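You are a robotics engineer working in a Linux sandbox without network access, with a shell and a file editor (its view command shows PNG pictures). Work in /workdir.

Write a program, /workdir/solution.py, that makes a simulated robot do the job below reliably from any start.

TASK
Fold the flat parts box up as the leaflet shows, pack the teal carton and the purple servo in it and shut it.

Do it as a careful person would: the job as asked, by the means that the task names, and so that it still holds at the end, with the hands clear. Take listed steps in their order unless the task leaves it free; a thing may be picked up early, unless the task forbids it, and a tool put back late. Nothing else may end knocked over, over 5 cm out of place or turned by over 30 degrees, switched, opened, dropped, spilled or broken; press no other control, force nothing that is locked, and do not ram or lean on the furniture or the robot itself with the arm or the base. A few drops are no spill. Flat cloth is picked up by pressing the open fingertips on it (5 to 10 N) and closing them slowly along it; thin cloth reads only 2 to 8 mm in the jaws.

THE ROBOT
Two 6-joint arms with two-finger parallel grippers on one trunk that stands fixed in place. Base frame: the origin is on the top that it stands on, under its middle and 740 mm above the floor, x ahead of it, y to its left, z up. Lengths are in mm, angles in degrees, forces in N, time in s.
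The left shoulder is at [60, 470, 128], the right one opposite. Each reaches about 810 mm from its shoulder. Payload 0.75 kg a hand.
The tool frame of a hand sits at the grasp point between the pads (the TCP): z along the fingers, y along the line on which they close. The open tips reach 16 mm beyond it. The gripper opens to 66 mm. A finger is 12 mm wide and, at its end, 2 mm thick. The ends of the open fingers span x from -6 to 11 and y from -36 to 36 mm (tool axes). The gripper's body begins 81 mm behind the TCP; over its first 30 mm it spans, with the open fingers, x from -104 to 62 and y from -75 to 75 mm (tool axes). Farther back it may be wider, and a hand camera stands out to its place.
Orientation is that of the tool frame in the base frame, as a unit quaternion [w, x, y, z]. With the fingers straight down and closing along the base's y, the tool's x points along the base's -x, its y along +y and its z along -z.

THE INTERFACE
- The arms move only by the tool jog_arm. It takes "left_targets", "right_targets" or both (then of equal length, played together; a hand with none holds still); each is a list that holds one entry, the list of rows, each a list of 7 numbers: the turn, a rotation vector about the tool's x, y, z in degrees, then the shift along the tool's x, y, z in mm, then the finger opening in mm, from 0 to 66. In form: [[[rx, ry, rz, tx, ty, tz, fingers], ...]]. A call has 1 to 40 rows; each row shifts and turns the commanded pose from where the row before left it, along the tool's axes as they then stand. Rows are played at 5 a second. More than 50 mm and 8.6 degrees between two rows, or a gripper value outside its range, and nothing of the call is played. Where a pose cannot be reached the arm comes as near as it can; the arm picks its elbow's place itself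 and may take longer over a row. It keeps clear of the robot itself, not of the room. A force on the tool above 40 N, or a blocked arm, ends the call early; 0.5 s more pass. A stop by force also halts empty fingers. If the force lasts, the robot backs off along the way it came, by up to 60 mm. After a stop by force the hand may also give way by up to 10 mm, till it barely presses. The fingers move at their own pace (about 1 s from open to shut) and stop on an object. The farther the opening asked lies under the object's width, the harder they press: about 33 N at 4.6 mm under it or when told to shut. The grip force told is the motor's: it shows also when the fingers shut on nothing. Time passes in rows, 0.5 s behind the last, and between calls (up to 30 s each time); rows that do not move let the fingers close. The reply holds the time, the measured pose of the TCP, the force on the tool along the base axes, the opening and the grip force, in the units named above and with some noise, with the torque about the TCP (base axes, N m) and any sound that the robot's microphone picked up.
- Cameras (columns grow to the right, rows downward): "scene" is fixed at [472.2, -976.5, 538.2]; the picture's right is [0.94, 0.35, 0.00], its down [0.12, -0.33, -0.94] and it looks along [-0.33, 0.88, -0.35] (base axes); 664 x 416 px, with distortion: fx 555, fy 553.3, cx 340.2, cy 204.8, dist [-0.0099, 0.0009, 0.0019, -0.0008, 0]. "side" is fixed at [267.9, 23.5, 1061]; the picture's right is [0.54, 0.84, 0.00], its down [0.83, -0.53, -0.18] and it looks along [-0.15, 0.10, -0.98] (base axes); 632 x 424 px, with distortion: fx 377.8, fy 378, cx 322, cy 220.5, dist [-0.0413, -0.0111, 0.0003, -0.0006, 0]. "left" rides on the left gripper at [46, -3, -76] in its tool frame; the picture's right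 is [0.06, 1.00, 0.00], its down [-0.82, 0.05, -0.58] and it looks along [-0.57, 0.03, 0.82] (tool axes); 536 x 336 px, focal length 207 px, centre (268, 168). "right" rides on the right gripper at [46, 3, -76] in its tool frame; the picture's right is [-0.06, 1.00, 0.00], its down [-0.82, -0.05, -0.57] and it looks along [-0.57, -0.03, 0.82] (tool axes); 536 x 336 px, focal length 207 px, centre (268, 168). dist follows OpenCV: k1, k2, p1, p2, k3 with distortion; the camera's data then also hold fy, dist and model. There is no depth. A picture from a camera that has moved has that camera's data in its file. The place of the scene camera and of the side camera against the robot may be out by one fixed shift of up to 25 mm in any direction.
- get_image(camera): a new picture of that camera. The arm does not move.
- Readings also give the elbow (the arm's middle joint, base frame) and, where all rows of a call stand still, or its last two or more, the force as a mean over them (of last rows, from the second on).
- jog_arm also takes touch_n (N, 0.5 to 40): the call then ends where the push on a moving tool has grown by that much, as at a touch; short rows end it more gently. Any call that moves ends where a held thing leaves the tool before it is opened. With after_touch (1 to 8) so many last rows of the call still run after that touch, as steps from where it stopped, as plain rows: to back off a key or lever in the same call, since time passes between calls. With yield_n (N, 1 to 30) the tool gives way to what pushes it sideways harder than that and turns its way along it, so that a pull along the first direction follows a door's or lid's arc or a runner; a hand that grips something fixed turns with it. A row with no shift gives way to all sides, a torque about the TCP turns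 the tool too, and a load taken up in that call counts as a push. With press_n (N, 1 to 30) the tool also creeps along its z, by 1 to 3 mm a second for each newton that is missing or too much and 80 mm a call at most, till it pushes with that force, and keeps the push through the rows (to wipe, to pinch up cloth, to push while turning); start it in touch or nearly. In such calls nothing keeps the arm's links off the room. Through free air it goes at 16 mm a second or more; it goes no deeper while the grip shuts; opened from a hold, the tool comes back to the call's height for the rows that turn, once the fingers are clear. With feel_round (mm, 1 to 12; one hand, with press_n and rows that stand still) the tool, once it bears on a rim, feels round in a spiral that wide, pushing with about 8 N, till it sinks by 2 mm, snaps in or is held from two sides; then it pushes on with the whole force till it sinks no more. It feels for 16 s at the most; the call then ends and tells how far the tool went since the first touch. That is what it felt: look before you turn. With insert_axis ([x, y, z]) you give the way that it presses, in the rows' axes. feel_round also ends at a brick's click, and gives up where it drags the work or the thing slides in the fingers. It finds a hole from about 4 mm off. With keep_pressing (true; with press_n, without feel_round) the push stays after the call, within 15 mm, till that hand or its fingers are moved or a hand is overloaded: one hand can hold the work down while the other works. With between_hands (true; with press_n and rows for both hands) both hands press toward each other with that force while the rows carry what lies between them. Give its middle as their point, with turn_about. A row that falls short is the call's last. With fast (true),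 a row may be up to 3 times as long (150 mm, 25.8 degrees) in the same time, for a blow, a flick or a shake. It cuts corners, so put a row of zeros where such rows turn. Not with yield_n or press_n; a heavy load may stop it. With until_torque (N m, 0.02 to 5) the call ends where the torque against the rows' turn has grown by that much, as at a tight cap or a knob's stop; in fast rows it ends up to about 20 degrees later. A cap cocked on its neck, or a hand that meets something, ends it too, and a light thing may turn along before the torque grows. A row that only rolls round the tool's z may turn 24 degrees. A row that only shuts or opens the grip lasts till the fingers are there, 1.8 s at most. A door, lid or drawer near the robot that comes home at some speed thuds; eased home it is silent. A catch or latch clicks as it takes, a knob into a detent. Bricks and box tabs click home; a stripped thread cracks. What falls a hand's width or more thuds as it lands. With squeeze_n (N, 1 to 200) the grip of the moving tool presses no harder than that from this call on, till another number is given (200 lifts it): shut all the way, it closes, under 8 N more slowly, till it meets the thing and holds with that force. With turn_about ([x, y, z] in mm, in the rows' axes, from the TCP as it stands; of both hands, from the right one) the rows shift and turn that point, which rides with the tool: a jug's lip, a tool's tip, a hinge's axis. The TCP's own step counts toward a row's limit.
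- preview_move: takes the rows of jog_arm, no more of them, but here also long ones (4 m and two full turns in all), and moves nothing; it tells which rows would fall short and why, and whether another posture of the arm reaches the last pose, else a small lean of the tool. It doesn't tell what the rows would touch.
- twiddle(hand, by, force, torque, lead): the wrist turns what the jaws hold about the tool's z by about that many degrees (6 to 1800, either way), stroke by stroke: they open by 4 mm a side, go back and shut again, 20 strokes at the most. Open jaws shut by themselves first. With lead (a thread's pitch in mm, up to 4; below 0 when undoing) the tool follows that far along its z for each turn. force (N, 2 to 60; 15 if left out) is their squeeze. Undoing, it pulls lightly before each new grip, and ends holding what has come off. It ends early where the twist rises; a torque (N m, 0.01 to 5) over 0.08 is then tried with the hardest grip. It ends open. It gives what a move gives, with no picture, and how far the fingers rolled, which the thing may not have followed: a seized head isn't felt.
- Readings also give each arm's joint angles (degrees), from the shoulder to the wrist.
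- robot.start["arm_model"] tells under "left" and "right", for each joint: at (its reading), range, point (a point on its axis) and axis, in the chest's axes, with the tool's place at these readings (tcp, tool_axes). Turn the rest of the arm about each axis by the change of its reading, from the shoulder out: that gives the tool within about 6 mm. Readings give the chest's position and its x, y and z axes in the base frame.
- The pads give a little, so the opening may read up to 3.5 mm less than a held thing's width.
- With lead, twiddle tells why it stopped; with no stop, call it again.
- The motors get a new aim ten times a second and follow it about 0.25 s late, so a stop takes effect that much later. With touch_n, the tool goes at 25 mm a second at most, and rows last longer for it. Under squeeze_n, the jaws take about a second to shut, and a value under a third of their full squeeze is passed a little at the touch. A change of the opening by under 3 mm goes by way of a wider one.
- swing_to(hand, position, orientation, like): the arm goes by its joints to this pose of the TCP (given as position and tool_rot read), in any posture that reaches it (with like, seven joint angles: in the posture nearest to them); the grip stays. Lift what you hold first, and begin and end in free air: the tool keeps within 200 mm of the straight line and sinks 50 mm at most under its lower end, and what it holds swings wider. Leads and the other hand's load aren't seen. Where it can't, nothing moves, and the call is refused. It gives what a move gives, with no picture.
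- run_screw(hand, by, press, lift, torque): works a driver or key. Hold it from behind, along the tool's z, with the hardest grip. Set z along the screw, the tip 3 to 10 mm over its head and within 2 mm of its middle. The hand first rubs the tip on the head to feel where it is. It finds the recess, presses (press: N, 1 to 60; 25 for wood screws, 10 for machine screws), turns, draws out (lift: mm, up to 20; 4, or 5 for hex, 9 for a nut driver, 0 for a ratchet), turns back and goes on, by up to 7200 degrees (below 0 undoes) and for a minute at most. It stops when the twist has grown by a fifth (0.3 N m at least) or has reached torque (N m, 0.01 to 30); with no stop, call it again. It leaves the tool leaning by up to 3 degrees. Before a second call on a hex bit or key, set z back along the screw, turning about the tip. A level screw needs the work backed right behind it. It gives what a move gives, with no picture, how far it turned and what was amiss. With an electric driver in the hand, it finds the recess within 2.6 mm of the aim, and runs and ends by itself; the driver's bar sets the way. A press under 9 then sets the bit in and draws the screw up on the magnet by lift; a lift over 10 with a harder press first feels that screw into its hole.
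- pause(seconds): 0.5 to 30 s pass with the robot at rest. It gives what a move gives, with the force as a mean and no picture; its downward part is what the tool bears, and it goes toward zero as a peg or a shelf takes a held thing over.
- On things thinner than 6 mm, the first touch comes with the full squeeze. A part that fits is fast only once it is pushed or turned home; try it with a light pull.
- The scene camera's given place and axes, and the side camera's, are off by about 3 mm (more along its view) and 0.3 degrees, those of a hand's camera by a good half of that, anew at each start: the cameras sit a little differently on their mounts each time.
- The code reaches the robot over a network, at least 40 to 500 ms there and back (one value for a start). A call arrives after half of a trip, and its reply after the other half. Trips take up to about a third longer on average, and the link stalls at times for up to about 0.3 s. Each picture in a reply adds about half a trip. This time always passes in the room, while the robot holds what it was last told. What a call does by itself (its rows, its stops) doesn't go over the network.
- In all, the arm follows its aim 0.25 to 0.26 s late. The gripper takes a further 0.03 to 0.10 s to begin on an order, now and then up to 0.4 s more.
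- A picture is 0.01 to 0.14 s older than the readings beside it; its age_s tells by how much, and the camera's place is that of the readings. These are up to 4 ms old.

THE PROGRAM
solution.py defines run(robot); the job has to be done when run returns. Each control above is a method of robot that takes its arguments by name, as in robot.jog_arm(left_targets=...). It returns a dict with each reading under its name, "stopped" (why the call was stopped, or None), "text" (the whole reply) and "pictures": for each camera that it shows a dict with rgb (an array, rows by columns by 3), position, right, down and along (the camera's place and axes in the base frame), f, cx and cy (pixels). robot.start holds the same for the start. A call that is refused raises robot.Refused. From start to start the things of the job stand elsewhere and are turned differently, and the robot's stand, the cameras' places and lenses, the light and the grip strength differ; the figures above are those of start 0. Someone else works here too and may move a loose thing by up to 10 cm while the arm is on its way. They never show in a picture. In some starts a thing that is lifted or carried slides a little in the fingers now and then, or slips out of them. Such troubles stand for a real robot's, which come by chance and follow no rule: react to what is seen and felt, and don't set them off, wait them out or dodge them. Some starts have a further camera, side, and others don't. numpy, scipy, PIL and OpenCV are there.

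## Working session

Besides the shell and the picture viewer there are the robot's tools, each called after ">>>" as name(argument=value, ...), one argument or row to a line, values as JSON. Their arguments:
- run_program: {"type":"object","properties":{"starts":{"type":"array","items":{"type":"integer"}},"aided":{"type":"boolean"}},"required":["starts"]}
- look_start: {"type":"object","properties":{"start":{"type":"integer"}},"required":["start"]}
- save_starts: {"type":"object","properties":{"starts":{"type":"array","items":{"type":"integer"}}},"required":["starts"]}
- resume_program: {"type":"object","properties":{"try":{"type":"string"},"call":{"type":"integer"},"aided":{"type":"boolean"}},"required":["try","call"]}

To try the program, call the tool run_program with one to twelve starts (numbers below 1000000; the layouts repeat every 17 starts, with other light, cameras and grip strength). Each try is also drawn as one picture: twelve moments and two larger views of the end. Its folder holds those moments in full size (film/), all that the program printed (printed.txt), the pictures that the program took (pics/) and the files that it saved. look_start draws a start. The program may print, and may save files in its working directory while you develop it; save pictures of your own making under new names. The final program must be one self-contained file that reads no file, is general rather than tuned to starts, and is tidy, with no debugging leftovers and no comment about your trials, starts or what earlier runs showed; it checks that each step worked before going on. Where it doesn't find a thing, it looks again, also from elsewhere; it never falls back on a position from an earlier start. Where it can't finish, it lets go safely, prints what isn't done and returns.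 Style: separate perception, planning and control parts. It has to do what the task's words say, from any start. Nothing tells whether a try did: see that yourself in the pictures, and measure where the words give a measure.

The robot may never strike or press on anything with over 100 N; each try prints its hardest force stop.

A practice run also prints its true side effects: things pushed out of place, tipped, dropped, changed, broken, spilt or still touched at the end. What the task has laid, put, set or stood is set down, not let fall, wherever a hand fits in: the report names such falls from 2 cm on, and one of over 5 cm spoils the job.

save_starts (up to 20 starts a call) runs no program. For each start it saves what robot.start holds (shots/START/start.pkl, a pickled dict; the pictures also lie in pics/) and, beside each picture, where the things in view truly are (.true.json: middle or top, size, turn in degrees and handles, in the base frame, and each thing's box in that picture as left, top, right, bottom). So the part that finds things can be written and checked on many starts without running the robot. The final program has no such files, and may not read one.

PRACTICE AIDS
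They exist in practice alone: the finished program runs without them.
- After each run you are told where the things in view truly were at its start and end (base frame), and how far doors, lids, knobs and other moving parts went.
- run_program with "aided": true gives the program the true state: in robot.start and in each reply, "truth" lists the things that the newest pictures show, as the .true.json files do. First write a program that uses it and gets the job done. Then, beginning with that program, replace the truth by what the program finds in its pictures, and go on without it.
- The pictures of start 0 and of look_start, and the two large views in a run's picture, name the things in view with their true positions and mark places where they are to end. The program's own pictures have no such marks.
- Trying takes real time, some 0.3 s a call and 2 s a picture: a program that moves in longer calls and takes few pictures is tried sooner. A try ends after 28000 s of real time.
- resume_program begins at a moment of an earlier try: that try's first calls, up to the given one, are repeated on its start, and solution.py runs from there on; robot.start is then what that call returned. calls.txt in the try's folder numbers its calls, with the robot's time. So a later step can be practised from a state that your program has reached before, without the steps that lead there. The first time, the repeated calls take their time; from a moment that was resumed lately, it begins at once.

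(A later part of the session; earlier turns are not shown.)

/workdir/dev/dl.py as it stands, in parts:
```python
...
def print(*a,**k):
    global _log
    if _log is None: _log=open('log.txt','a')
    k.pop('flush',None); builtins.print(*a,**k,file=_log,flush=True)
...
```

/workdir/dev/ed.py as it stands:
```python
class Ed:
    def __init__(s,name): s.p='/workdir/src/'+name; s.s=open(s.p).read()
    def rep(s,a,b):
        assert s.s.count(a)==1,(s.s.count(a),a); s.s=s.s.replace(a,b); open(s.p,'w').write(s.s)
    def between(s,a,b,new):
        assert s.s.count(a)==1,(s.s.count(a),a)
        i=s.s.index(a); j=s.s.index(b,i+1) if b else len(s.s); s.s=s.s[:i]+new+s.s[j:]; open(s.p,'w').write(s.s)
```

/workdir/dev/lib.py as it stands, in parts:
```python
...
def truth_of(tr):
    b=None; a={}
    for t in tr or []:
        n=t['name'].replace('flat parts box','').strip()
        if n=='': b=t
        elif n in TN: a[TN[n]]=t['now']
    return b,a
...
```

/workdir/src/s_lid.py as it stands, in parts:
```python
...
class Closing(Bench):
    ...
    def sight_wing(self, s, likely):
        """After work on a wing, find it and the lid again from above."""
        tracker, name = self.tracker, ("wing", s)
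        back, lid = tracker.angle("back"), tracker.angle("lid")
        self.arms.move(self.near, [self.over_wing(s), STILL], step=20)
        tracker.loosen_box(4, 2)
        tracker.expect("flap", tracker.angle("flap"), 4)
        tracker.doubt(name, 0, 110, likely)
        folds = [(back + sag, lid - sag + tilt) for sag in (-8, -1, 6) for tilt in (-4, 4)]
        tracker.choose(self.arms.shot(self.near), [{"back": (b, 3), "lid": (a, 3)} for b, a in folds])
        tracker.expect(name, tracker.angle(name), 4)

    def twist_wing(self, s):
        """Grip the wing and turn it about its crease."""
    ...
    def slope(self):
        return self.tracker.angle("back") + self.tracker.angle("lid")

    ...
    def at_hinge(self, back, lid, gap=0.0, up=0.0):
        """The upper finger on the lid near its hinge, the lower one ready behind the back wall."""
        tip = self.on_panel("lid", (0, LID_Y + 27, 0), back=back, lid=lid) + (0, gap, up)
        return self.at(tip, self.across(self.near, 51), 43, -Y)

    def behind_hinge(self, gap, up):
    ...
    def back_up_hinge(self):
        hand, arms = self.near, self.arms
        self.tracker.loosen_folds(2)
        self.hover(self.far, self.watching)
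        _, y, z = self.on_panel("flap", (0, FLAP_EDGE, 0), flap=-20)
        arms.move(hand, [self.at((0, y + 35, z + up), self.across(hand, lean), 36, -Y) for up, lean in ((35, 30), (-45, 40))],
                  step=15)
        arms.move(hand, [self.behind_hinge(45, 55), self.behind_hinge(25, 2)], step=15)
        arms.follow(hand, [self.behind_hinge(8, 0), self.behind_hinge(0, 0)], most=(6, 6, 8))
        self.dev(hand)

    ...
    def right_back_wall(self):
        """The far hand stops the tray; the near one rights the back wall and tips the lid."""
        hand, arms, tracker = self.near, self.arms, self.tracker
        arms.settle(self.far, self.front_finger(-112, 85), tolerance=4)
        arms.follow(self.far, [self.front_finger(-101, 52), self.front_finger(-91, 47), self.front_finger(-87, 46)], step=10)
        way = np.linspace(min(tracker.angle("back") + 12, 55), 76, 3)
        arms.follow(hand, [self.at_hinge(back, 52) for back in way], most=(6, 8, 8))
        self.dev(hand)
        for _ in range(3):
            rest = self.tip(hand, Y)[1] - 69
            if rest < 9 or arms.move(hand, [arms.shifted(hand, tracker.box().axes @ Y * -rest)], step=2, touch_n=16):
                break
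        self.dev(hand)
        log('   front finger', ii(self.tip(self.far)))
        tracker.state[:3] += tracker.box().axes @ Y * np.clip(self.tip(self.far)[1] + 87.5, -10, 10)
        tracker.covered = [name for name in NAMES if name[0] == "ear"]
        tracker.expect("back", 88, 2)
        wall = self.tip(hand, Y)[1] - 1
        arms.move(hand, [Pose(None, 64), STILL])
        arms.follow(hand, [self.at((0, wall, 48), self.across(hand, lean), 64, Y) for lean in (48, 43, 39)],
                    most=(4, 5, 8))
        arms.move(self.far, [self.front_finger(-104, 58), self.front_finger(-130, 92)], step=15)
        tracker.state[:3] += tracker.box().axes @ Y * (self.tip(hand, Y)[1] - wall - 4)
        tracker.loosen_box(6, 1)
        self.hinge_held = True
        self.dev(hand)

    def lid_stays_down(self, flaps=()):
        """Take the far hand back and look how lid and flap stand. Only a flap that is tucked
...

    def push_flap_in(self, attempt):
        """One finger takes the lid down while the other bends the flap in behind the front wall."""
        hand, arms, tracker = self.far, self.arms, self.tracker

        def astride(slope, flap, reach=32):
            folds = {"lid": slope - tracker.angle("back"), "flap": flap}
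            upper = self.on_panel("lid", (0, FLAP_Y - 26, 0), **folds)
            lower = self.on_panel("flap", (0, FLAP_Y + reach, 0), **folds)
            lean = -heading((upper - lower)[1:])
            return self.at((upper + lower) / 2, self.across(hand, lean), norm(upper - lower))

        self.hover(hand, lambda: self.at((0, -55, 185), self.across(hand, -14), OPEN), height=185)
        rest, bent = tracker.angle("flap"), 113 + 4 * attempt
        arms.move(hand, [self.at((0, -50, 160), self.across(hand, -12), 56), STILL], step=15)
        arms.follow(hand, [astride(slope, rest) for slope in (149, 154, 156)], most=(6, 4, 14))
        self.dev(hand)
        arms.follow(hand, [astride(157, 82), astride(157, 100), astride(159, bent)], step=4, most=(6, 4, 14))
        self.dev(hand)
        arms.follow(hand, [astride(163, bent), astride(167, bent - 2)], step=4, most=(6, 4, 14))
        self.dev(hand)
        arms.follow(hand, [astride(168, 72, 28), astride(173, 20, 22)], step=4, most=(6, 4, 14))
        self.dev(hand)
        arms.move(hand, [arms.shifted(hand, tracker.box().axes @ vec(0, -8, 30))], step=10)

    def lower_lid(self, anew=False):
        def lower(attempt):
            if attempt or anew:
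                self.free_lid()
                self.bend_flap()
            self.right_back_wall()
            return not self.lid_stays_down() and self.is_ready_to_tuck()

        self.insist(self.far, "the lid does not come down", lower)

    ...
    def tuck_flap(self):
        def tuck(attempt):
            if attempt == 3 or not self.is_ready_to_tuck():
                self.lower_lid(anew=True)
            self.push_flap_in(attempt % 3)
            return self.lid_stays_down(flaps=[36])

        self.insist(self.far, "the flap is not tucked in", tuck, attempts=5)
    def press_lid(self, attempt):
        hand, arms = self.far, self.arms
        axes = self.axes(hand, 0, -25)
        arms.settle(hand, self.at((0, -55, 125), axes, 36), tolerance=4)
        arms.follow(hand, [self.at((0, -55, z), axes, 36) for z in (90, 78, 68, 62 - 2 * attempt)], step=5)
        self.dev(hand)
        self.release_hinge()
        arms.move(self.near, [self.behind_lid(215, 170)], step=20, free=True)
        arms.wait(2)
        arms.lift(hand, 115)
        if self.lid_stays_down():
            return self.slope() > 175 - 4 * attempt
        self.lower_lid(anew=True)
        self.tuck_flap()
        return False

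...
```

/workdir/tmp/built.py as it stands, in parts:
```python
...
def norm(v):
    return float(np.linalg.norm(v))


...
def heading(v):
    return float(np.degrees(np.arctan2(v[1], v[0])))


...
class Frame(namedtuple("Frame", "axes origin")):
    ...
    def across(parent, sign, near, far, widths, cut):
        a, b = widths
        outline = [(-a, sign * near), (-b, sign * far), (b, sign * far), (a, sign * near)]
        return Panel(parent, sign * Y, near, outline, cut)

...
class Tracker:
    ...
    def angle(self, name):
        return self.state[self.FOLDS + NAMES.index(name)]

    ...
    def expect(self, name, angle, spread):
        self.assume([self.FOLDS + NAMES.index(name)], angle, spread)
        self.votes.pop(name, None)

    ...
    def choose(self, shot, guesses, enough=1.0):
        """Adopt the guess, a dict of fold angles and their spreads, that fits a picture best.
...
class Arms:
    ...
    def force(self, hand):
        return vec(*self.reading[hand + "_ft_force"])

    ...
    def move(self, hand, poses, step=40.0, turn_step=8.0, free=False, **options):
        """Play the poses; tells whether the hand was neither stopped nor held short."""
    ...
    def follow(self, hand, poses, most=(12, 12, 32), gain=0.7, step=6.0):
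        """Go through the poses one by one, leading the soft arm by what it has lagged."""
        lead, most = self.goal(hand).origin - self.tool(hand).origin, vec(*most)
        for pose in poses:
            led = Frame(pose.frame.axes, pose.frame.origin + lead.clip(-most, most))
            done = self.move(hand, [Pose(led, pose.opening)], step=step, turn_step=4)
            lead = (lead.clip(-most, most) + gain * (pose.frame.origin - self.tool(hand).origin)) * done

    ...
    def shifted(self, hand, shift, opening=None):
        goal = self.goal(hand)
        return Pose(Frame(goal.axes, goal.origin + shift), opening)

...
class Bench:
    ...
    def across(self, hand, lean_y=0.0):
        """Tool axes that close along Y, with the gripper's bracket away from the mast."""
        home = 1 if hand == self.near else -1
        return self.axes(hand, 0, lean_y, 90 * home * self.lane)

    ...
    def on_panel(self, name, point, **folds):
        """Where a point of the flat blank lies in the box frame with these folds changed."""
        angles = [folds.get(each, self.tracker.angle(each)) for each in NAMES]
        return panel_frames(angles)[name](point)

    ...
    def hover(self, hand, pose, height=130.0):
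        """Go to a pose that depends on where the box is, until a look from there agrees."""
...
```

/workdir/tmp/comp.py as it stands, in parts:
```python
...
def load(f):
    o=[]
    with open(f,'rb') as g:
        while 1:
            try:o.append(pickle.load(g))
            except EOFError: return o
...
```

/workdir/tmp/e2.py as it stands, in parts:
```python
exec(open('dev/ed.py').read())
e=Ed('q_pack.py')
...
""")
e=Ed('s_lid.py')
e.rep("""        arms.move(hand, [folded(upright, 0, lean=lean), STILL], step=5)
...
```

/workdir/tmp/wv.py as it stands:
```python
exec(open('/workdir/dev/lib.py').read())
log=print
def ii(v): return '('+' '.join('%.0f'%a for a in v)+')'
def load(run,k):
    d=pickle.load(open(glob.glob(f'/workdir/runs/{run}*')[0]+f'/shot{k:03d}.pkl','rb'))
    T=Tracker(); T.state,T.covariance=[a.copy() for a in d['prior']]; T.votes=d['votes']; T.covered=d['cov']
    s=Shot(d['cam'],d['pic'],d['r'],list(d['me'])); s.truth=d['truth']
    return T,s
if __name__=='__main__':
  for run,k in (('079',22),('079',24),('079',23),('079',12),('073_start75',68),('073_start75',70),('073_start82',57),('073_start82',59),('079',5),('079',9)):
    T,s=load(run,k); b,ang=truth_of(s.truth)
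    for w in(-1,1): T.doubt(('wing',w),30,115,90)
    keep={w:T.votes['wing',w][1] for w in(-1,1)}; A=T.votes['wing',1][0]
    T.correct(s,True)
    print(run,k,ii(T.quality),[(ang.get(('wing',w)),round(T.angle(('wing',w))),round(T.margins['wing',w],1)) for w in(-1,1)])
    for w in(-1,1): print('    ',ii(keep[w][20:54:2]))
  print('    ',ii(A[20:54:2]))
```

View /workdir/tmp/m.png

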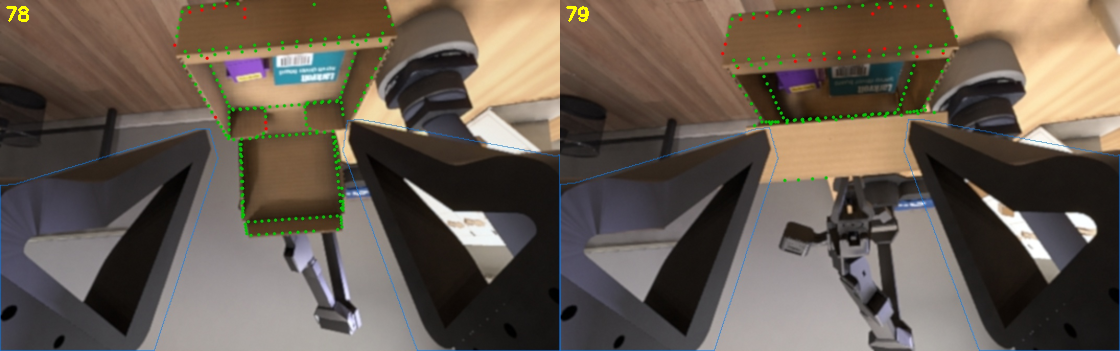

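```bash
cd /workdir && cat > tmp/ears.py <<'E'
exec(open('/workdir/dev/lib.py').read())
import re
for r in sorted(sum((glob.glob('/workdir/runs/'+p+'*') for p in sys.argv[1:]),[])):
    txt=open(r+'/log.txt').read()
    if '== lower_lid' not in txt: continue
    post=txt.split('== lower_lid')[1]
    A={}
    for f in sorted(glob.glob(r+'/shot*.pkl'))[-5:]: A.update(truth_of(pickle.load(open(f,'rb'))['truth'])[1])
    L=[l for l in post.split('\n') if '>right' in l][:3]
    def f(l): return ','.join((re.findall(k+r'=(-?\d+)',l) or ['?'])[0] for k in('back','lid','w-',r'w\+'))+' F'+re.findall(r'F\(\S+ (\S+)',l)[0]+' z'+re.findall(r' (\d+)\) F',l)[0]
    b=[l for l in txt.split('== lower_lid')[0].split('\n') if '>back_u' in l][-1]
    print(r[14:17],r[23:],f(b).split()[0],'|',' | '.join(map(f,L[:2])),'|',f(L[2]).split()[0],'ears',[round(A.get(('ear',s,1),-1)) for s in(-1,1)])
E
python3 tmp/ears.py 087 091 094; grep -n "ear" src/b_model.py | head -5
```

```text
087 121 40,46,95,96 | 55,63,95,96 F15 z67 | 86,55,133,132 F12 z70 | 91,59,148,148 ears [90, 90]
087 123 38,48,92,95 | 70,54,92,95 F10 z66 | 90,61,92,94 F16 z64 | 84,62,92,94 ears [90, 90]
087 124 42,43,95,98 | 71,54,94,98 F11 z67 | 90,64,93,? F-2 z64 | 86,64,93,98 ears [90, 90]
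087 125 45,52,94,98 | 70,54,94,98 F10 z65 | 90,62,93,? F21 z64 | 88,65,93,98 ears [90, 90]
087 126 41,45,94,94 | 73,54,94,94 F9 z63 | 91,60,?,94 F-2 z63 | 89,59,?,94 ears [90, 90]
087 128 42,49,95,98 | 74,54,95,97 F8 z65 | 90,61,95,97 F-2 z64 | 86,61,95,97 ears [90, 89]
087 130 40,40,96,86 | 85,51,95,86 F8 z62 | 90,60,95,87 F-1 z60 | 90,59,95,87 ears [92, 90]
091 127 40,48,93,97 | 60,60,93,97 F14 z65 | 86,67,93,95 F11 z64 | 84,64,93,95 ears [90, 90]
091 129 40,41,89,94 | 75,49,88,94 F9 z64 | 91,38,83,94 F-1 z64 | 85,43,82,94 ears [91, 96]
091 131 40,44,93,92 | 69,54,93,92 F9 z66 | 90,64,93,? F8 z65 | 88,61,93,? ears [90, 90]
091 133 43,41,96,97 | 84,48,96,? F9 z64 | 90,66,96,? F-2 z64 | 90,65,96,? ears [90, 90]
091 134 40,49,93,94 | 69,54,93,93 F11 z66 | 91,54,93,? F1 z64 | 83,60,93,? ears [90, 90]
091 135 0,8,94,93 | 0,13,94,93 F7 z64 | 0,13,?,93 F8 z66 | 1,14,94,93 ears [89, -1]
091 136 34,48,95,98 | 77,54,95,98 F9 z64 | 91,65,95,98 F-4 z63 | 88,64,95,98 ears [90, 90]
094 137 47,42,97,99 | 75,49,97,99 F8 z62 | 91,52,?,99 F-4 z62 | 87,61,97,99 ears [90, 90]
094 138 45,44,99,101 | 68,55,98,101 F14 z66 | 90,69,98,100 F14 z64 | 89,62,98,100 ears [90, 89]
094 139 42,42,98,101 | 62,59,98,101 F14 z65 | 90,56,?,101 F11 z63 | 90,59,98,101 ears [90, 90]
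094 140 38,45,96,101 | 72,54,96,101 F11 z66 | 90,62,96,100 F1 z64 | 84,62,96,100 ears [90, 90]
094 141 32,57,99,100 | 70,58,102,106 F14 z67 | 91,62,109,152 F0 z63 | 84,63,108,102 ears [172, 90]
094 142 43,46,94,103 | 65,56,94,103 F12 z63 | 91,55,91,103 F20 z63 | 84,61,91,103 ears [90, 90]
094 143 33,40,98,99 | 73,54,98,99 F10 z65 | 90,68,?,99 F22 z64 | 90,66,?,99 ears [90, 90]
094 144 40,44,100,99 | 63,58,100,99 F15 z66 | 85,66,100,88 F10 z64 | 84,64,100,88 ears [90, 89]
18:    def across(parent, sign, near, far, widths, cut):
20:        outline = [(-a, sign * near), (-b, sign * far), (b, sign * far), (a, sign * near)]
21:        return Panel(parent, sign * Y, near, outline, cut)
28:            ear = [(93.5, EAR_Y), (93.5, 137), (138, 137), (148.5, 117), (148.5, EAR_Y)]
29:            outline = [(s * x, t * y) for x, y in ear]
```

```bash
cd /workdir && for r in runs/08[67]* runs/09[14]*; do grep ">push" $r/log.txt | head -3 | tail -1 | sed 's/.*lid=\([0-9]*\).* (\([-0-9 ]*\)) F(\([-0-9 ]*\)) \(g[0-9/]*\).*/l\1 (\2) F(\3)/' | tr '\n' ';'; done
```

```text
l74 (-1 -52 84) F(0 -1 5);l79 (1 -53 83) F(-0 -2 6);l76 (4 -51 95) F(0 -7 22);l80 (-1 -52 79) F(1 -0 2);l78 (-2 -58 79) F(2 -2 5);l78 (1 -50 83) F(-1 -1 3);l79 (-1 -50 81) F(1 -0 5);l74 (0 -50 81) F(-1 -2 5);l79 (-0 -50 84) F(1 1 5);l73 (2 -51 82) F(1 -2 2);l79 (2 -53 79) F(1 3 3);l79 (-0 -53 83) F(1 -1 4);l78 (-4 -51 80) F(2 -0 4);l74 (-1 -51 80) F(2 -1 4);l72 (-3 -38 86) F(1 2 5);l78 (0 -51 81) F(1 3 3);l80 (-0 -50 81) F(2 -1 4);l76 (-2 -53 83) F(2 -1 6);l78 (-2 -52 81) F(-0 -0 5);l14 (-1 -53 77) F(0 3 5);l78 (-0 -52 81) F(1 -0 3);l76 (-0 -50 82) F(1 -0 4);l82 (-2 -53 78) F(-0 0 4);l79 (0 -51 81) F(0 -2 5);l77 (-0 -54 84) F(-2 -3 4);l80 (-0 -50 80) F(1 -1 5);l79 (-0 -52 80) F(1 -1 4);l78 (-1 -52 81) F(1 -1 4);l75 (1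 -48 85) F(-0 3 9);
```

```bash
cd /workdir && cat > tmp/e1.py <<'E'
exec(open('dev/ed.py').read()); e=Ed('s_lid.py')
e.rep('''        """The upper finger on the lid near its hinge, the lower one ready behind the back wall."""
        tip = self.on_panel("lid", (0, LID_Y + 27, 0), back=back, lid=lid) + (0, gap, up)
        return self.at(tip, self.across(self.near, 51), 43, -Y)
''','''        """The lower finger ready behind the back wall, the upper one on the lid. It is so near
        the hinge that the lid does not tip yet, and the wings pass over the back ears."""
        tip = self.on_panel("lid", (0, LID_Y + 19, 0), back=back, lid=lid) + (0, gap, up)
        return self.at(tip, self.across(self.near, np.interp(back, (50, 76), (51, 58))), 35, -Y)
''')
e.rep('''        arms.move(hand, [Pose(None, 64), STILL])
        arms.follow(hand, [self.at((0, wall, 48), self.across(hand, lean), 64, Y) for lean in (48, 43, 39)],
                    most=(4, 5, 8))
''','''        arms.follow(hand, [self.at((0, wall, 48), self.across(hand, lean), opening, Y)
                           for lean, opening in ((58, 50), (54, 64), (46, 64), (39, 64))], most=(4, 5, 8))
''')
e.rep('''        _, y, z = self.on_panel("flap", (0, FLAP_EDGE, 0), flap=-20)
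''','''        _, y, z = np.maximum(self.on_panel("flap", (0, FLAP_EDGE, 0), flap=-20), (0, 120, 160))
''')
e.between('    def push_flap_in(self, attempt):','    def lower_lid(','''    def push_flap_in(self, attempt):
        """One finger takes the lid down while the other bends the flap in behind the front
        wall. Tells whether the lid gave way."""
        hand, arms, tracker, most = self.far, self.arms, self.tracker, (6, 4, 14)

        def astride(slope, flap, reach=32):
            folds = {"lid": max(slope, self.slope() - 2) - tracker.angle("back"), "flap": flap}
            upper = self.on_panel("lid", (0, FLAP_Y - 26, 0), **folds)
            lower = self.on_panel("flap", (0, FLAP_Y + reach, 0), **folds)
            lean = -heading((upper - lower)[1:])
            return self.at((upper + lower) / 2, self.across(hand, lean), norm(upper - lower))

        self.hover(hand, lambda: self.at((0, -55, 185), self.across(hand, -14), OPEN), height=185)
        rest, bent = min(tracker.angle("flap"), 72), 118 + 4 * attempt
        arms.move(hand, [self.at((0, -50, 160), self.across(hand, -12), 56), STILL], step=15)
        arms.follow(hand, [astride(slope, rest) for slope in (149, 154, 156)], most)
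        self.dev(hand)
        arms.follow(hand, [astride(157, 82), astride(157, 102), astride(159, bent)], most, step=4)
        self.dev(hand)
        arms.follow(hand, [astride(163, bent), astride(167, bent - 2)], most, step=4)
        self.dev(hand)
        for pose in (astride(168, 72, 28), astride(173, 20, 22)):
            if arms.force(hand)[2] < 16:
                arms.follow(hand, [pose], most, step=4)
        self.dev(hand)
        gave_way = self.tip(hand)[2] < 87
        arms.move(hand, [arms.shifted(hand, tracker.box().axes @ vec(0, -8, 30 if gave_way else 55))], step=10)
        return gave_way

''')
e.rep('''            self.push_flap_in(attempt % 3)
            return self.lid_stays_down(flaps=[36])
''','''            gave_way = self.push_flap_in(attempt % 3)
            return self.lid_stays_down(flaps=[36]) and self.slope() > (165 if gave_way else 169)
''')
e.rep('''            return self.slope() > 175 - 4 * attempt
''','''            return self.slope() > 174 - 2 * attempt
''')
e.rep('''        tracker.expect(name, tracker.angle(name), 4)

    def twist''','''        tracker.expect(name, likely if name in tracker.votes else tracker.angle(name), 4)

    def twist''')
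E
python3 tmp/e1.py; grep -h "w+=98/70\|w+=100/68" runs/094_start14[12]/log.txt | cut -c1-90
```

```text
  C52l (169 26 1) T(163 20 0) back=41/48 lid=-99/46 w+=98/70
  C76l (170 32 0) T(170 29 1) back=39/45 lid=-99/45 w+=100/68
```

```bash
cd /workdir && cat > tmp/t1.py <<'E'
__name__='x'; exec(open('tmp/wv.py').read())
import re
def log(*a): pass
out=[]
for r in sorted(sum((glob.glob('/workdir/runs/'+p+'*') for p in('087','091','094')),[])):
    for k,b,l,w,t,e in re.findall(r'  C(\d+)[lr] .* back=\S+/(\d+) lid=\S+/(\d+) w([-+])=(\d+)/(\d+)\n',open(r+'/log.txt').read()):
        T,s=load(r.split('/')[-1],int(k)); n=('wing',1 if w=='+' else -1)
        T.choose(s,[{'back':(float(b),2),'lid':(float(l),2)}]); out.append((round(T.margins[n],1),int(t),round(T.angle(n))))
print(len(out),sorted(out)[:25]); print([o for o in out if abs(o[1]-o[2])>8])
E
python3 tmp/t1.py | sed 's/np.float64//g; s/[()]//g'
```

```text
104 [-0.3, 67, 64, 0.0, 71, 82, 0.0, 100, 69, 0.1, 67, 66, 0.3, 70, 80, 0.3, 98, 72, 0.5, 96, 94, 0.6, 67, 62, 0.8, 97, 94, 0.8, 101, 90, 0.9, 66, 72, 0.9, 98, 90, 1.0, 94, 94, 1.1, 94, 99, 1.4, 72, 69, 1.7, 83, 82, 1.7, 94, 94, 1.9, 71, 66, 1.9, 76, 88, 1.9, 92, 96, 2.1, 71, 68, 2.1, 95, 93, 2.2, 96, 93, 2.3, 97, 99, 2.3, 99, 88]
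[2.4, 68, 58, 0.0, 71, 82, 0.3, 70, 80, 1.9, 76, 88, 4.5, 82, 93, 2.3, 99, 88, 0.3, 98, 72, 0.8, 101, 90, 0.0, 100, 69]
```

```bash
cd /workdir && python3 -c "exec(open('dev/hook.py').read())"; rm -f log.txt; cp tmp/full.py solution.py; cat solution.py; wc -l src/*.py
```

```text
exec(open('/workdir/dev/hook.py').read())
def run(robot):
    G['maxfails']=30; G['quiet']=1
    j=begin(robot)
    stages(j,*span()); peek(j,'scene')
    92 src/a_geometry.py
   106 src/b_model.py
   464 src/c_tracker.py
    79 src/d_items.py
   227 src/m_control.py
   223 src/p_plan.py
   224 src/q_pack.py
   405 src/r_fold.py
   503 src/s_lid.py
    42 src/t_job.py
  2365 total
```

```bash
cd /workdir && cat src/s_lid.py
```

```text
MIDDLE = (170, 25)  # the station where both hands reach the lid


class Closing(Bench):
    """Back wall, wings, flap and lid."""

    def on_front_wall(self, hand, z, opening, frame=None):
        return self.at((0, -78, z), self.across(hand), opening, frame=frame)

    def fetch_tray(self, hand, height):
        """Grip the tray by its front wall and bring it to the middle of the table."""
        arms, station = self.arms, self.station(*MIDDLE)
        self.hover(hand, lambda: self.on_front_wall(hand, 115, OPEN), height=height)
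        arms.settle(hand, self.on_front_wall(hand, 80, 36))
        arms.follow(hand, [self.on_front_wall(hand, 27, 36)], step=15)
        arms.move(hand, [Pose(None, 0), STILL])
        self.dev(hand)
        if not 4 < arms.opening(hand) < 16 or self.tip(hand)[2] > 45:
            arms.move(hand, [Pose(None, 36), STILL])
            raise Snag("the fingers missed the front wall")
        arms.follow(hand, [self.on_front_wall(hand, 28, 0, station)] * 2, step=15)
        self.tracker.place_box(*station.origin[:2], heading(station.axes[:, 0]), 6, 3)

    def tray_is_centred(self, slack=1.0):
        station = self.station(*MIDDLE)
        x, y, _ = station.origin - self.tracker.box().origin
        return max(abs(self.askew(station)) / 7, abs(x) / 16, abs(y) / 22) < slack

    def centre_tray(self, attempt):
        self.fetch_tray(self.far, 130)
        self.arms.move(self.far, [Pose(None, 36), STILL])
        self.arms.lift(self.far, 130, OPEN)
        self.survey_lid()
        return attempt > 0 or self.tray_is_centred()

    def rock_tray(self, attempt):
        """Rock the tray back by its front wall, so that the table creases the back wall."""
        hand, arms, tracker = self.near, self.arms, self.tracker

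        def tipped(angle):
            axes = turn(-angle * X)
            tray = self.station(*MIDDLE).carry(Frame(axes, WALL_Y * Y - axes @ (WALL_Y * Y)))
            return self.on_front_wall(hand, 26, 0, tray)

        self.fetch_tray(hand, 200 if attempt else 115)
        arms.move(hand, [tipped(a) for a in range(7, 85, 7)], step=20)
        self.dev(hand)
        arms.wait(10)
        arms.move(hand, [tipped(a) for a in range(70, 9, -10)], step=25)
        arms.move(hand, [tipped(0), STILL], step=6)
        arms.move(hand, [Pose(None, 36), STILL])
        arms.lift(hand, 150, OPEN)
        tracker.loosen_box(8, 3)
        tracker.expect("lid", 3, 3)
        tracker.doubt("back", -2, 60, 22)
        self.hover(hand, lambda: self.at((0, 60, 190), self.across(hand), OPEN))
        tracker.expect("back", tracker.angle("back"), 3)
        return tracker.angle("back") > 7

    def tip_tray(self):
        self.arms.travel(self.far, self.overview(self.far, 200, 275, 180))
        self.let_go(self.near)
        self.insist(self.near, "the back wall does not rise", self.rock_tray)

    def hold_floor(self):
        if self.is_packed(CARTON):
            self.hold(self.far, 0, -52, self.axes(self.far, 0, -4), opening=46, newtons=22)
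        else:
            self.hold(self.far, 0, -8, self.across(self.far, -10), opening=60, newtons=24)

    def on_flap(self, hand, back, lid, flap, opening=0, y=316, lean=None, x=0, skew=0):
        """A grip on the flap's free edge. With `lean`, the hand leans so instead of along the flap."""
        flap = flap if lean is None else 90 - lean - back - lid
        axes = self.across(hand, 90) @ turn(skew * Y)
        return self.riding("flap", (x, y, 1.5), axes, opening, {"back": back, "lid": lid, "flap": flap})

    def check_flap_grip(self, hand):
        if self.arms.opening(hand) < 1:
            self.arms.move(hand, [Pose(None, OPEN), STILL])
            raise Snag("the flap is not in the fingers")

    def steer_lid(self, attempt):
        """Take the lid by its flap and steer it: first the lid's crease, then the back wall."""
        hand, arms, tracker = self.near, self.arms, self.tracker

        def reach_for(short):
            angle = min(90, lean + self.slope())
            tool = self.riding("flap", (x, 318, 1.5), self.across(hand, angle), OPEN, {"flap": 0}).frame
            deeper = np.clip(tool(Z * TIP)[2] - 16, 0, 23 * (1 - sin(angle)))
            return Pose(Frame(tool.axes, tool((deeper - short) * Z)), OPEN)

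        def over_crease():
            tool = reach_for(0).frame
            bent = folded(tracker.angle("back"), tracker.angle("lid"), y=318, lean=min(lean, 90 - self.slope()))
            return Pose(Frame(tool.axes, vec(*bent.frame.origin[:2], tool.origin[2])))

        def folded(back, lid, flap=0, **options):
            return self.on_flap(hand, back, lid, flap, x=x, **options)

        x, lean = 0, 24
        self.hover(hand, lambda: reach_for(75), height=280 if attempt else 250)
        for x, lean in ((0, 24), (25 * self.lane, 22), (45 * self.lane, 18), (54 * self.lane, 14), (56 * self.lane, 8)):
            if arms.reaches(hand, [reach_for(55), reach_for(-8)]):
                break
        log('   flap grip', x, lean)
        arms.settle(hand, reach_for(55), tolerance=5)
        arms.move(hand, [reach_for(0), over_crease(), Pose(None, 0), STILL], step=15)
        self.dev(hand)
        self.check_flap_grip(hand)
        depth = np.interp(self.slope(), (25, 60), (303, 314))
        arms.move(hand, [folded(*folds, y=depth) for folds in ((22, 45), (16, 75), (10, 98))] + [STILL] * 15, step=12)
        self.dev(hand)
        self.check_flap_grip(hand)
        arms.move(hand, [folded(*folds, y=314, lean=-8) for folds in ((35, 62), (60, 40), (80, 28), (93, 21))]
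                  + [STILL] * 20, step=12)
        self.dev(hand)
        self.check_flap_grip(hand)
        arms.wait(6)
        arms.move(hand, [folded(70, 32, lean=-8), folded(46, 44, 8), Pose(None, OPEN), STILL,
                         folded(46, 44, opening=OPEN, y=375), STILL], step=15)
        tracker.loosen_box(4, 2)
        tracker.expect("back", 47, 3)
        tracker.doubt("lid", -20, 75, 38)
        tracker.expect("flap", 0, 3)
        return 28 < self.measure(hand, "lid") < 49 and tracker.agreement > 0.3

    def raise_lid(self, attempt):
        if attempt:
            self.review_lid()
            if self.lid_stands():
                return True
        if self.far not in self.arms.pressing:
            self.hold_floor()
        return self.steer_lid(attempt)

    def raise_back_wall(self):
        self.arms.travel(self.near, self.at((0, 270, 260), self.across(self.near, 15), OPEN), height=260)
        self.insist(self.near, "the lid does not rise", self.raise_lid, attempts=4, height=300)

    def by_wing(self, s, angle, depth, y, opening=OPEN, lead=0.0):
        """Fingers that point down the raised lid, this far out on a wing folded by `angle`."""
        way, facing = (vec(s * cos(a), 0, sin(a)) for a in (angle, angle + lead))
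        axes = np.column_stack([-facing, np.cross(Y, facing), -Y])
        return self.riding("lid", vec(s * WING_X, y, BOARD / 2) + depth * way, axes, opening, {})

    def over_wing(self, s):
        return self.by_wing(s, 70, 43, 345)

    def sight_wing(self, s, likely):
        """After work on a wing, find it and the lid again from above."""
        tracker, name = self.tracker, ("wing", s)
        back, lid = tracker.angle("back"), tracker.angle("lid")
        self.arms.move(self.near, [self.over_wing(s), STILL], step=20)
        tracker.loosen_box(4, 2)
        tracker.expect("flap", tracker.angle("flap"), 4)
        tracker.doubt(name, 0, 110, likely)
        folds = [(back + sag, lid - sag + tilt) for sag in (-8, -1, 6) for tilt in (-4, 4)]
        tracker.choose(self.arms.shot(self.near), [{"back": (b, 3), "lid": (a, 3)} for b, a in folds])
        tracker.expect(name, likely if name in tracker.votes else tracker.angle(name), 4)

    def twist_wing(self, s):
        """Grip the wing and turn it about its crease."""
        hand, arms, start = self.near, self.arms, self.tracker.angle(("wing", s))

        def grip(angle, opening, y=255, lead=0.0):
            return self.by_wing(s, angle, 43, y, opening, lead)

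        arms.move(hand, [grip(start, OPEN, 340)], free=True)
        arms.settle(hand, grip(start, 50, 300), tolerance=4)
        arms.follow(hand, [grip(start, 50)], step=15)
        arms.move(hand, [Pose(None, 0), STILL])
        arms.move(hand, [grip(a, 0, lead=a / 7) for a in range(16, 122, 15) if a > start] + [STILL] * 4, step=12)
        self.dev(hand)
        arms.move(hand, [grip(a, 0) for a in (110, 95, 80, 70)] + [Pose(None, 26), STILL, grip(70, 26, 330)], step=15)
        self.sight_wing(s, 68)

    def hem_wing(self, s, gap):
        """Take lid and wing between the fingers and pinch their crease nearly flat."""
        hand, arms = self.near, self.arms
        start = np.clip(self.tracker.angle(("wing", s)), 65, 90)

        def jaws(angle, depth, opening=OPEN, y=259):
            """Any deeper, and the gripper's body would catch the flap's edge."""
            return self.by_wing(s, 90 + angle / 2, depth, y, opening)

        arms.settle(hand, jaws(start, -22, y=352), tolerance=4)
        arms.move(hand, [jaws(start, -22, y=300), jaws(start, -14), jaws(start, 6)], step=15)
        arms.follow(hand, [jaws(start + 10, 22), jaws(105, 29, 56), jaws(125, 33, 40), jaws(145, 35, 27),
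                           jaws(160, 36, gap)], most=(10, 6, 10))
        arms.move(hand, [Pose(None, gap)] + [STILL] * 12)
        self.dev(hand)
        arms.move(hand, [jaws(135, 32, 44), STILL, jaws(105, 20), jaws(90, -10), jaws(90, -16, y=350)], step=15)
        self.sight_wing(s, 96)

    def slope(self):
        return self.tracker.angle("back") + self.tracker.angle("lid")

    def lid_stands(self, least=64):
        return self.slope() > least and self.tracker.angle("back") > 26

    def fold_wing(self, s):
        name = ("wing", s)
        for gap in (10, 8):
            self.hover(self.near, lambda: self.over_wing(s), height=280)
            if self.tracker.angle(name) < 45:
                self.twist_wing(s)
            if self.tracker.angle(name) >= 45:
                self.hem_wing(s, gap)
            if not 45 <= self.tracker.angle(name) < 88:
                return

    def watching(self):
        """A pose from which the far hand sees the whole box from the front."""
        return self.at((0, -135, 165), self.axes(self.far, 0, -40), OPEN)

    def survey_lid(self):
        """Measure back wall, lid and wings anew, from the front and from above."""
        hand, tracker = self.far, self.tracker
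        wings = {("wing", s): tracker.angle(("wing", s)) for s in (-1, 1)}

        def try_all_folds(enough):
            for name, before in wings.items():
                tracker.doubt(name, -3, 110, before)
            guesses = [{name: (tracker.angle(name), 2.5) for name in ("back", "lid")}]
            guesses += [{"back": (back, 4), "lid": (lid, 4)} for back in range(4, 90, 12)
                        for lid in (range(-10, 56, 13) if back < 55 else range(42, 70, 13))]
            tracker.choose(self.arms.shot(hand), guesses, enough=enough)

        tracker.loosen_box(14, 3)
        with tracker.ignoring("back"):
            self.hover(hand, self.watching)
        tracker.loosen_box(5, 1.5)
        tracker.expect("flap", tracker.angle("flap"), 5)
        try_all_folds(enough=0.42)
        self.hover(hand, lambda: self.at((0, -35, 215), self.axes(hand, 0, -42), OPEN))
        log('   lid agreement', round(tracker.lid_agreement, 2))
        if tracker.lid_agreement < 0.33:
            try_all_folds(enough=1.0)
        for name, before in wings.items():
            hidden = self.slope() > 120
            tracker.expect(name, before if hidden else min(tracker.angle(name), before + 2), 3)
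        self.dev(hand)
        if self.slope() < -5 or tracker.lid_agreement < 0.15:
            raise Snag("the lid is not to be seen")

    def behind_lid(self, y, z):
        return self.at((0, y, z), self.across(self.near, 30), OPEN)

    def review_lid(self):
        """Take both hands off, measure the lid and put the tray back if it has been shoved."""
        self.arms.travel(self.near, self.behind_lid(200, 250), height=290)
        self.let_go(self.far)
        self.survey_lid()
        if not self.tray_is_centred():
            self.insist(self.far, "the tray cannot be put straight", self.centre_tray)

    def at_hinge(self, back, lid, gap=0.0, up=0.0):
        """The lower finger ready behind the back wall, the upper one on the lid. It is so near
        the hinge that the lid does not tip yet, and the wings pass over the back ears."""
        tip = self.on_panel("lid", (0, LID_Y + 19, 0), back=back, lid=lid) + (0, gap, up)
        return self.at(tip, self.across(self.near, np.interp(back, (50, 76), (51, 58))), 35, -Y)

    def behind_hinge(self, gap, up):
        return self.at_hinge(min(self.tracker.angle("back"), 54), self.tracker.angle("lid"), gap, up)

    def work_wings(self, attempt):
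        if not self.lid_stands(73):
            self.insist(self.near, "the lid does not rise", self.raise_lid, height=300)
        try:
            for s in self.splayed_wings(87):
                if self.far not in self.arms.pressing:
                    self.hold_floor()
                self.fold_wing(s)
        except Snag:
            self.arms.lift(self.near, 300, OPEN)
        self.review_lid()
        return self.lid_stands(73 - 2 * attempt) and not self.splayed_wings(87 - 2 * attempt)

    def fold_wings(self):
        """Fold both wings so far that they will come down between the sides."""
        self.insist(self.near, "the wings of the lid do not stay folded", self.work_wings, attempts=5, height=300)

    def splayed_wings(self, least):
        return [s for s in (-1, 1) if self.tracker.angle(("wing", s)) < least]

    def back_up_hinge(self):
        hand, arms = self.near, self.arms
        self.tracker.loosen_folds(2)
        self.hover(self.far, self.watching)
        _, y, z = np.maximum(self.on_panel("flap", (0, FLAP_EDGE, 0), flap=-20), (0, 120, 160))
        arms.move(hand, [self.at((0, y + 35, z + up), self.across(hand, lean), 36, -Y) for up, lean in ((35, 30), (-45, 40))],
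                  step=15)
        arms.move(hand, [self.behind_hinge(45, 55), self.behind_hinge(25, 2)], step=15)
        arms.follow(hand, [self.behind_hinge(8, 0), self.behind_hinge(0, 0)], most=(6, 6, 8))
        self.dev(hand)

    def yaw_towards_far_arm(self):
        """By so much the box is turned into the far arm's plane, where its wrist would lie straight."""
        return self.askew(self.station(*MIDDLE)) * self.lane

    def measure_flap(self, likely):
        tracker = self.tracker
        tracker.loosen_folds(2)
        tracker.doubt("flap", -15, 88, likely)
        self.arms.travel(self.far, self.watching(), height=200)
        self.measure(self.far, "flap")
        if tracker.margins.pop("flap", 0) < 0.5:
            tracker.expect("flap", likely, 5)
        self.flap_rest = tracker.angle("flap")

    def twist_flap(self, slope):
        """Grip the flap from the front and turn it down, while the lid leans back to this slope."""
        hand, arms, tracker = self.far, self.arms, self.tracker
        self.hover(hand, lambda: self.at((0, -40, 230), self.across(hand, -45), OPEN), height=200)
        back, lid, start = (tracker.angle(name) for name in ("back", "lid", "flap"))
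        skew, upright = np.clip(self.yaw_towards_far_arm() + 3, 0, 12), max(lid, 84 - back)
        pointing, back = back + lid + start, min(back, 54)

        def reach_for(y, short, lower=0):
            axes = self.across(hand, pointing + lean) @ turn(skew * Y)
            tool = self.riding("flap", (0, y, 1.5), axes, OPEN, {}).frame
            return Pose(Frame(tool.axes, tool(-short * Z) - lower * Z), OPEN)

        def folded(*folds, **options):
            """A little high, so that the hand does not push the back wall down."""
            tool = self.on_flap(hand, back, *folds, skew=skew, **options).frame
            return Pose(Frame(tool.axes, tool.origin + 7 * Z), 0)

        for lean in -np.clip(pointing - 90, (38, 43, 48), 75):
            if arms.reaches(hand, [reach_for(322, 60), reach_for(316, -4)]):
                break
        arms.move(hand, [reach_for(322, 60), STILL], step=20)
        arms.follow(hand, [reach_for(322, 32), reach_for(316, 0, np.interp(pointing, (78, 95), (9, 0)))], step=12)
        self.dev(hand)
        arms.follow(hand, [folded(upright, 0, y=312, lean=lean)], step=5)
        arms.move(hand, [STILL])
        self.dev(hand)
        self.check_flap_grip(hand)
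        way = np.linspace((upright, lean), (slope - back, -105), 6)
        arms.follow(hand, [folded(led_back, 0, y=312, lean=leaning) for led_back, leaning in way[1:]], step=10)
        self.dev(hand)
        arms.wait(6)
        lid = min(lid, 88 - back)
        arms.follow(hand, [folded(lid - less, flap, y=312) for less, flap in ((8, 95), (2, 68))], step=12)
        away = arms.goal(hand).axes @ Z * -60
        arms.move(hand, [Pose(None, 46), STILL, arms.shifted(hand, away)], step=12)
        tracker.state[:3] -= tracker.box().axes @ Y * 15
        tracker.loosen_box(16, 3)

    def release_hinge(self):
        self.hinge_held = False
        if self.tip(self.near)[2] < 110:
            self.arms.move(self.near, [self.arms.shifted(self.near, self.tracker.box().axes @ vec(0, 70, 25))], step=8)

    def free_lid(self):
        """Let the lid spring up and find out how it stands."""
        tracker = self.tracker
        self.release_hinge()
        self.arms.move(self.near, [self.behind_lid(215, 170), self.behind_lid(215, 250), STILL], step=20, free=True)
        tracker.expect("back", 45, 5)
        tracker.expect("lid", 45, 5)
        with tracker.ignoring("flap"):
            self.review_lid()
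            if not self.lid_stands():
                self.insist(self.near, "the lid does not rise", self.raise_lid, height=300)
                self.review_lid()
        self.measure_flap(min(tracker.angle("flap"), 60))

    def fold_flap(self, attempt):
        if attempt:
            self.free_lid()
        self.back_up_hinge()
        if self.flap_rest < 62:
            self.twist_flap(66 - 3 * attempt)
            self.measure_flap(64)
        seen = self.tracker.agreement > 0.3 and self.tracker.lid_agreement > 0.2
        in_place = seen and (attempt > 1 or self.tray_is_centred(1.3))
        return in_place and self.flap_rest > 57 - 4 * attempt

    def bend_flap(self):
        self.insist(self.far, "the lid's flap is not folded", self.fold_flap, attempts=4, height=260)

    def front_finger(self, y, z):
        """Low and from the front; turned so that the far wrist does not come to lie straight."""
        turned = np.clip(self.yaw_towards_far_arm(), 0, 10) * self.lane
        return self.at((-14 * self.lane, y, z), turn(turned * Z) @ self.axes(self.far, 0, -42), 44)

    def right_back_wall(self):
        """The far hand stops the tray; the near one rights the back wall and tips the lid."""
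        hand, arms, tracker = self.near, self.arms, self.tracker
        arms.settle(self.far, self.front_finger(-112, 85), tolerance=4)
        arms.follow(self.far, [self.front_finger(-101, 52), self.front_finger(-91, 47), self.front_finger(-87, 46)], step=10)
        way = np.linspace(min(tracker.angle("back") + 12, 55), 76, 3)
        arms.follow(hand, [self.at_hinge(back, 52) for back in way], most=(6, 8, 8))
        self.dev(hand)
        for _ in range(3):
            rest = self.tip(hand, Y)[1] - 69
            if rest < 9 or arms.move(hand, [arms.shifted(hand, tracker.box().axes @ Y * -rest)], step=2, touch_n=16):
                break
        self.dev(hand)
        log('   front finger', ii(self.tip(self.far)))
        tracker.state[:3] += tracker.box().axes @ Y * np.clip(self.tip(self.far)[1] + 87.5, -10, 10)
        tracker.covered = [name for name in NAMES if name[0] == "ear"]
        tracker.expect("back", 88, 2)
        wall = self.tip(hand, Y)[1] - 1
        arms.follow(hand, [self.at((0, wall, 48), self.across(hand, lean), opening, Y)
                           for lean, opening in ((58, 50), (54, 64), (46, 64), (39, 64))], most=(4, 5, 8))
        arms.move(self.far, [self.front_finger(-104, 58), self.front_finger(-130, 92)], step=15)
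        tracker.state[:3] += tracker.box().axes @ Y * (self.tip(hand, Y)[1] - wall - 4)
        tracker.loosen_box(6, 1)
        self.hinge_held = True
        self.dev(hand)

    def lid_stays_down(self, flaps=()):
        """Take the far hand back and look how lid and flap stand. Only a flap that is tucked
        in keeps the lid so low that it hides the contents."""
        hand, tracker = self.far, self.tracker
        self.arms.travel(hand, self.watching(), height=150)
        tracker.loosen_box(7, 1.5)
        shot = self.arms.shot(hand)
        down = not contents_show(shot, tracker.box().relative(tracker.camera(shot)))
        if down:
            folds = [(88, 79, 95), (88, 85, 92), (88, 91, 88)]
        elif self.hinge_held:
            folds = [(88, lid, flap) for lid in (42, 50, 57, 64) for flap in (self.flap_rest, *flaps)]
        else:
            return False
        tracker.choose(shot, [{"back": (back, 1.4), "lid": (lid, 3), "flap": (flap, 5)} for back, lid, flap in folds])
        self.dev(hand)
        return down

    def push_flap_in(self, attempt):
        """One finger takes the lid down while the other bends the flap in behind the front
        wall. Tells whether the lid gave way."""
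        hand, arms, tracker, most = self.far, self.arms, self.tracker, (6, 4, 14)

        def astride(slope, flap, reach=32):
            folds = {"lid": max(slope, self.slope() - 2) - tracker.angle("back"), "flap": flap}
            upper = self.on_panel("lid", (0, FLAP_Y - 26, 0), **folds)
            lower = self.on_panel("flap", (0, FLAP_Y + reach, 0), **folds)
            lean = -heading((upper - lower)[1:])
            return self.at((upper + lower) / 2, self.across(hand, lean), norm(upper - lower))

        self.hover(hand, lambda: self.at((0, -55, 185), self.across(hand, -14), OPEN), height=185)
        rest, bent = min(tracker.angle("flap"), 72), 118 + 4 * attempt
        arms.move(hand, [self.at((0, -50, 160), self.across(hand, -12), 56), STILL], step=15)
        arms.follow(hand, [astride(slope, rest) for slope in (149, 154, 156)], most)
        self.dev(hand)
        arms.follow(hand, [astride(157, 82), astride(157, 102), astride(159, bent)], most, step=4)
        self.dev(hand)
        arms.follow(hand, [astride(163, bent), astride(167, bent - 2)], most, step=4)
        self.dev(hand)
        for pose in (astride(168, 72, 28), astride(173, 20, 22)):
            if arms.force(hand)[2] < 16:
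                arms.follow(hand, [pose], most, step=4)
        self.dev(hand)
        gave_way = self.tip(hand)[2] < 87
        arms.move(hand, [arms.shifted(hand, tracker.box().axes @ vec(0, -8, 30 if gave_way else 55))], step=10)
        return gave_way

    def lower_lid(self, anew=False):
        def lower(attempt):
            if attempt or anew:
                self.free_lid()
                self.bend_flap()
            self.right_back_wall()
            return not self.lid_stays_down() and self.is_ready_to_tuck()

        self.insist(self.far, "the lid does not come down", lower)

    def is_ready_to_tuck(self):
        return self.tracker.lid_agreement > 0.2 and self.slope() > 130 and self.tracker.angle("flap") > 44

    def tuck_flap(self):
        def tuck(attempt):
            if attempt == 3 or not self.is_ready_to_tuck():
                self.lower_lid(anew=True)
            gave_way = self.push_flap_in(attempt % 3)
            return self.lid_stays_down(flaps=[36]) and self.slope() > (165 if gave_way else 169)

        self.insist(self.far, "the flap is not tucked in", tuck, attempts=5)

    def press_lid(self, attempt):
        hand, arms = self.far, self.arms
        axes = self.axes(hand, 0, -25)
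        arms.settle(hand, self.at((0, -55, 125), axes, 36), tolerance=4)
        arms.follow(hand, [self.at((0, -55, z), axes, 36) for z in (90, 78, 68, 62 - 2 * attempt)], step=5)
        self.dev(hand)
        self.release_hinge()
        arms.move(self.near, [self.behind_lid(215, 170)], step=20, free=True)
        arms.wait(2)
        arms.lift(hand, 115)
        if self.lid_stays_down():
            return self.slope() > 174 - 2 * attempt
        self.lower_lid(anew=True)
        self.tuck_flap()
        return False

    def shut_lid(self):
        self.insist(self.far, "the lid is not shut", self.press_lid, attempts=4)
        self.dev(self.far)
```

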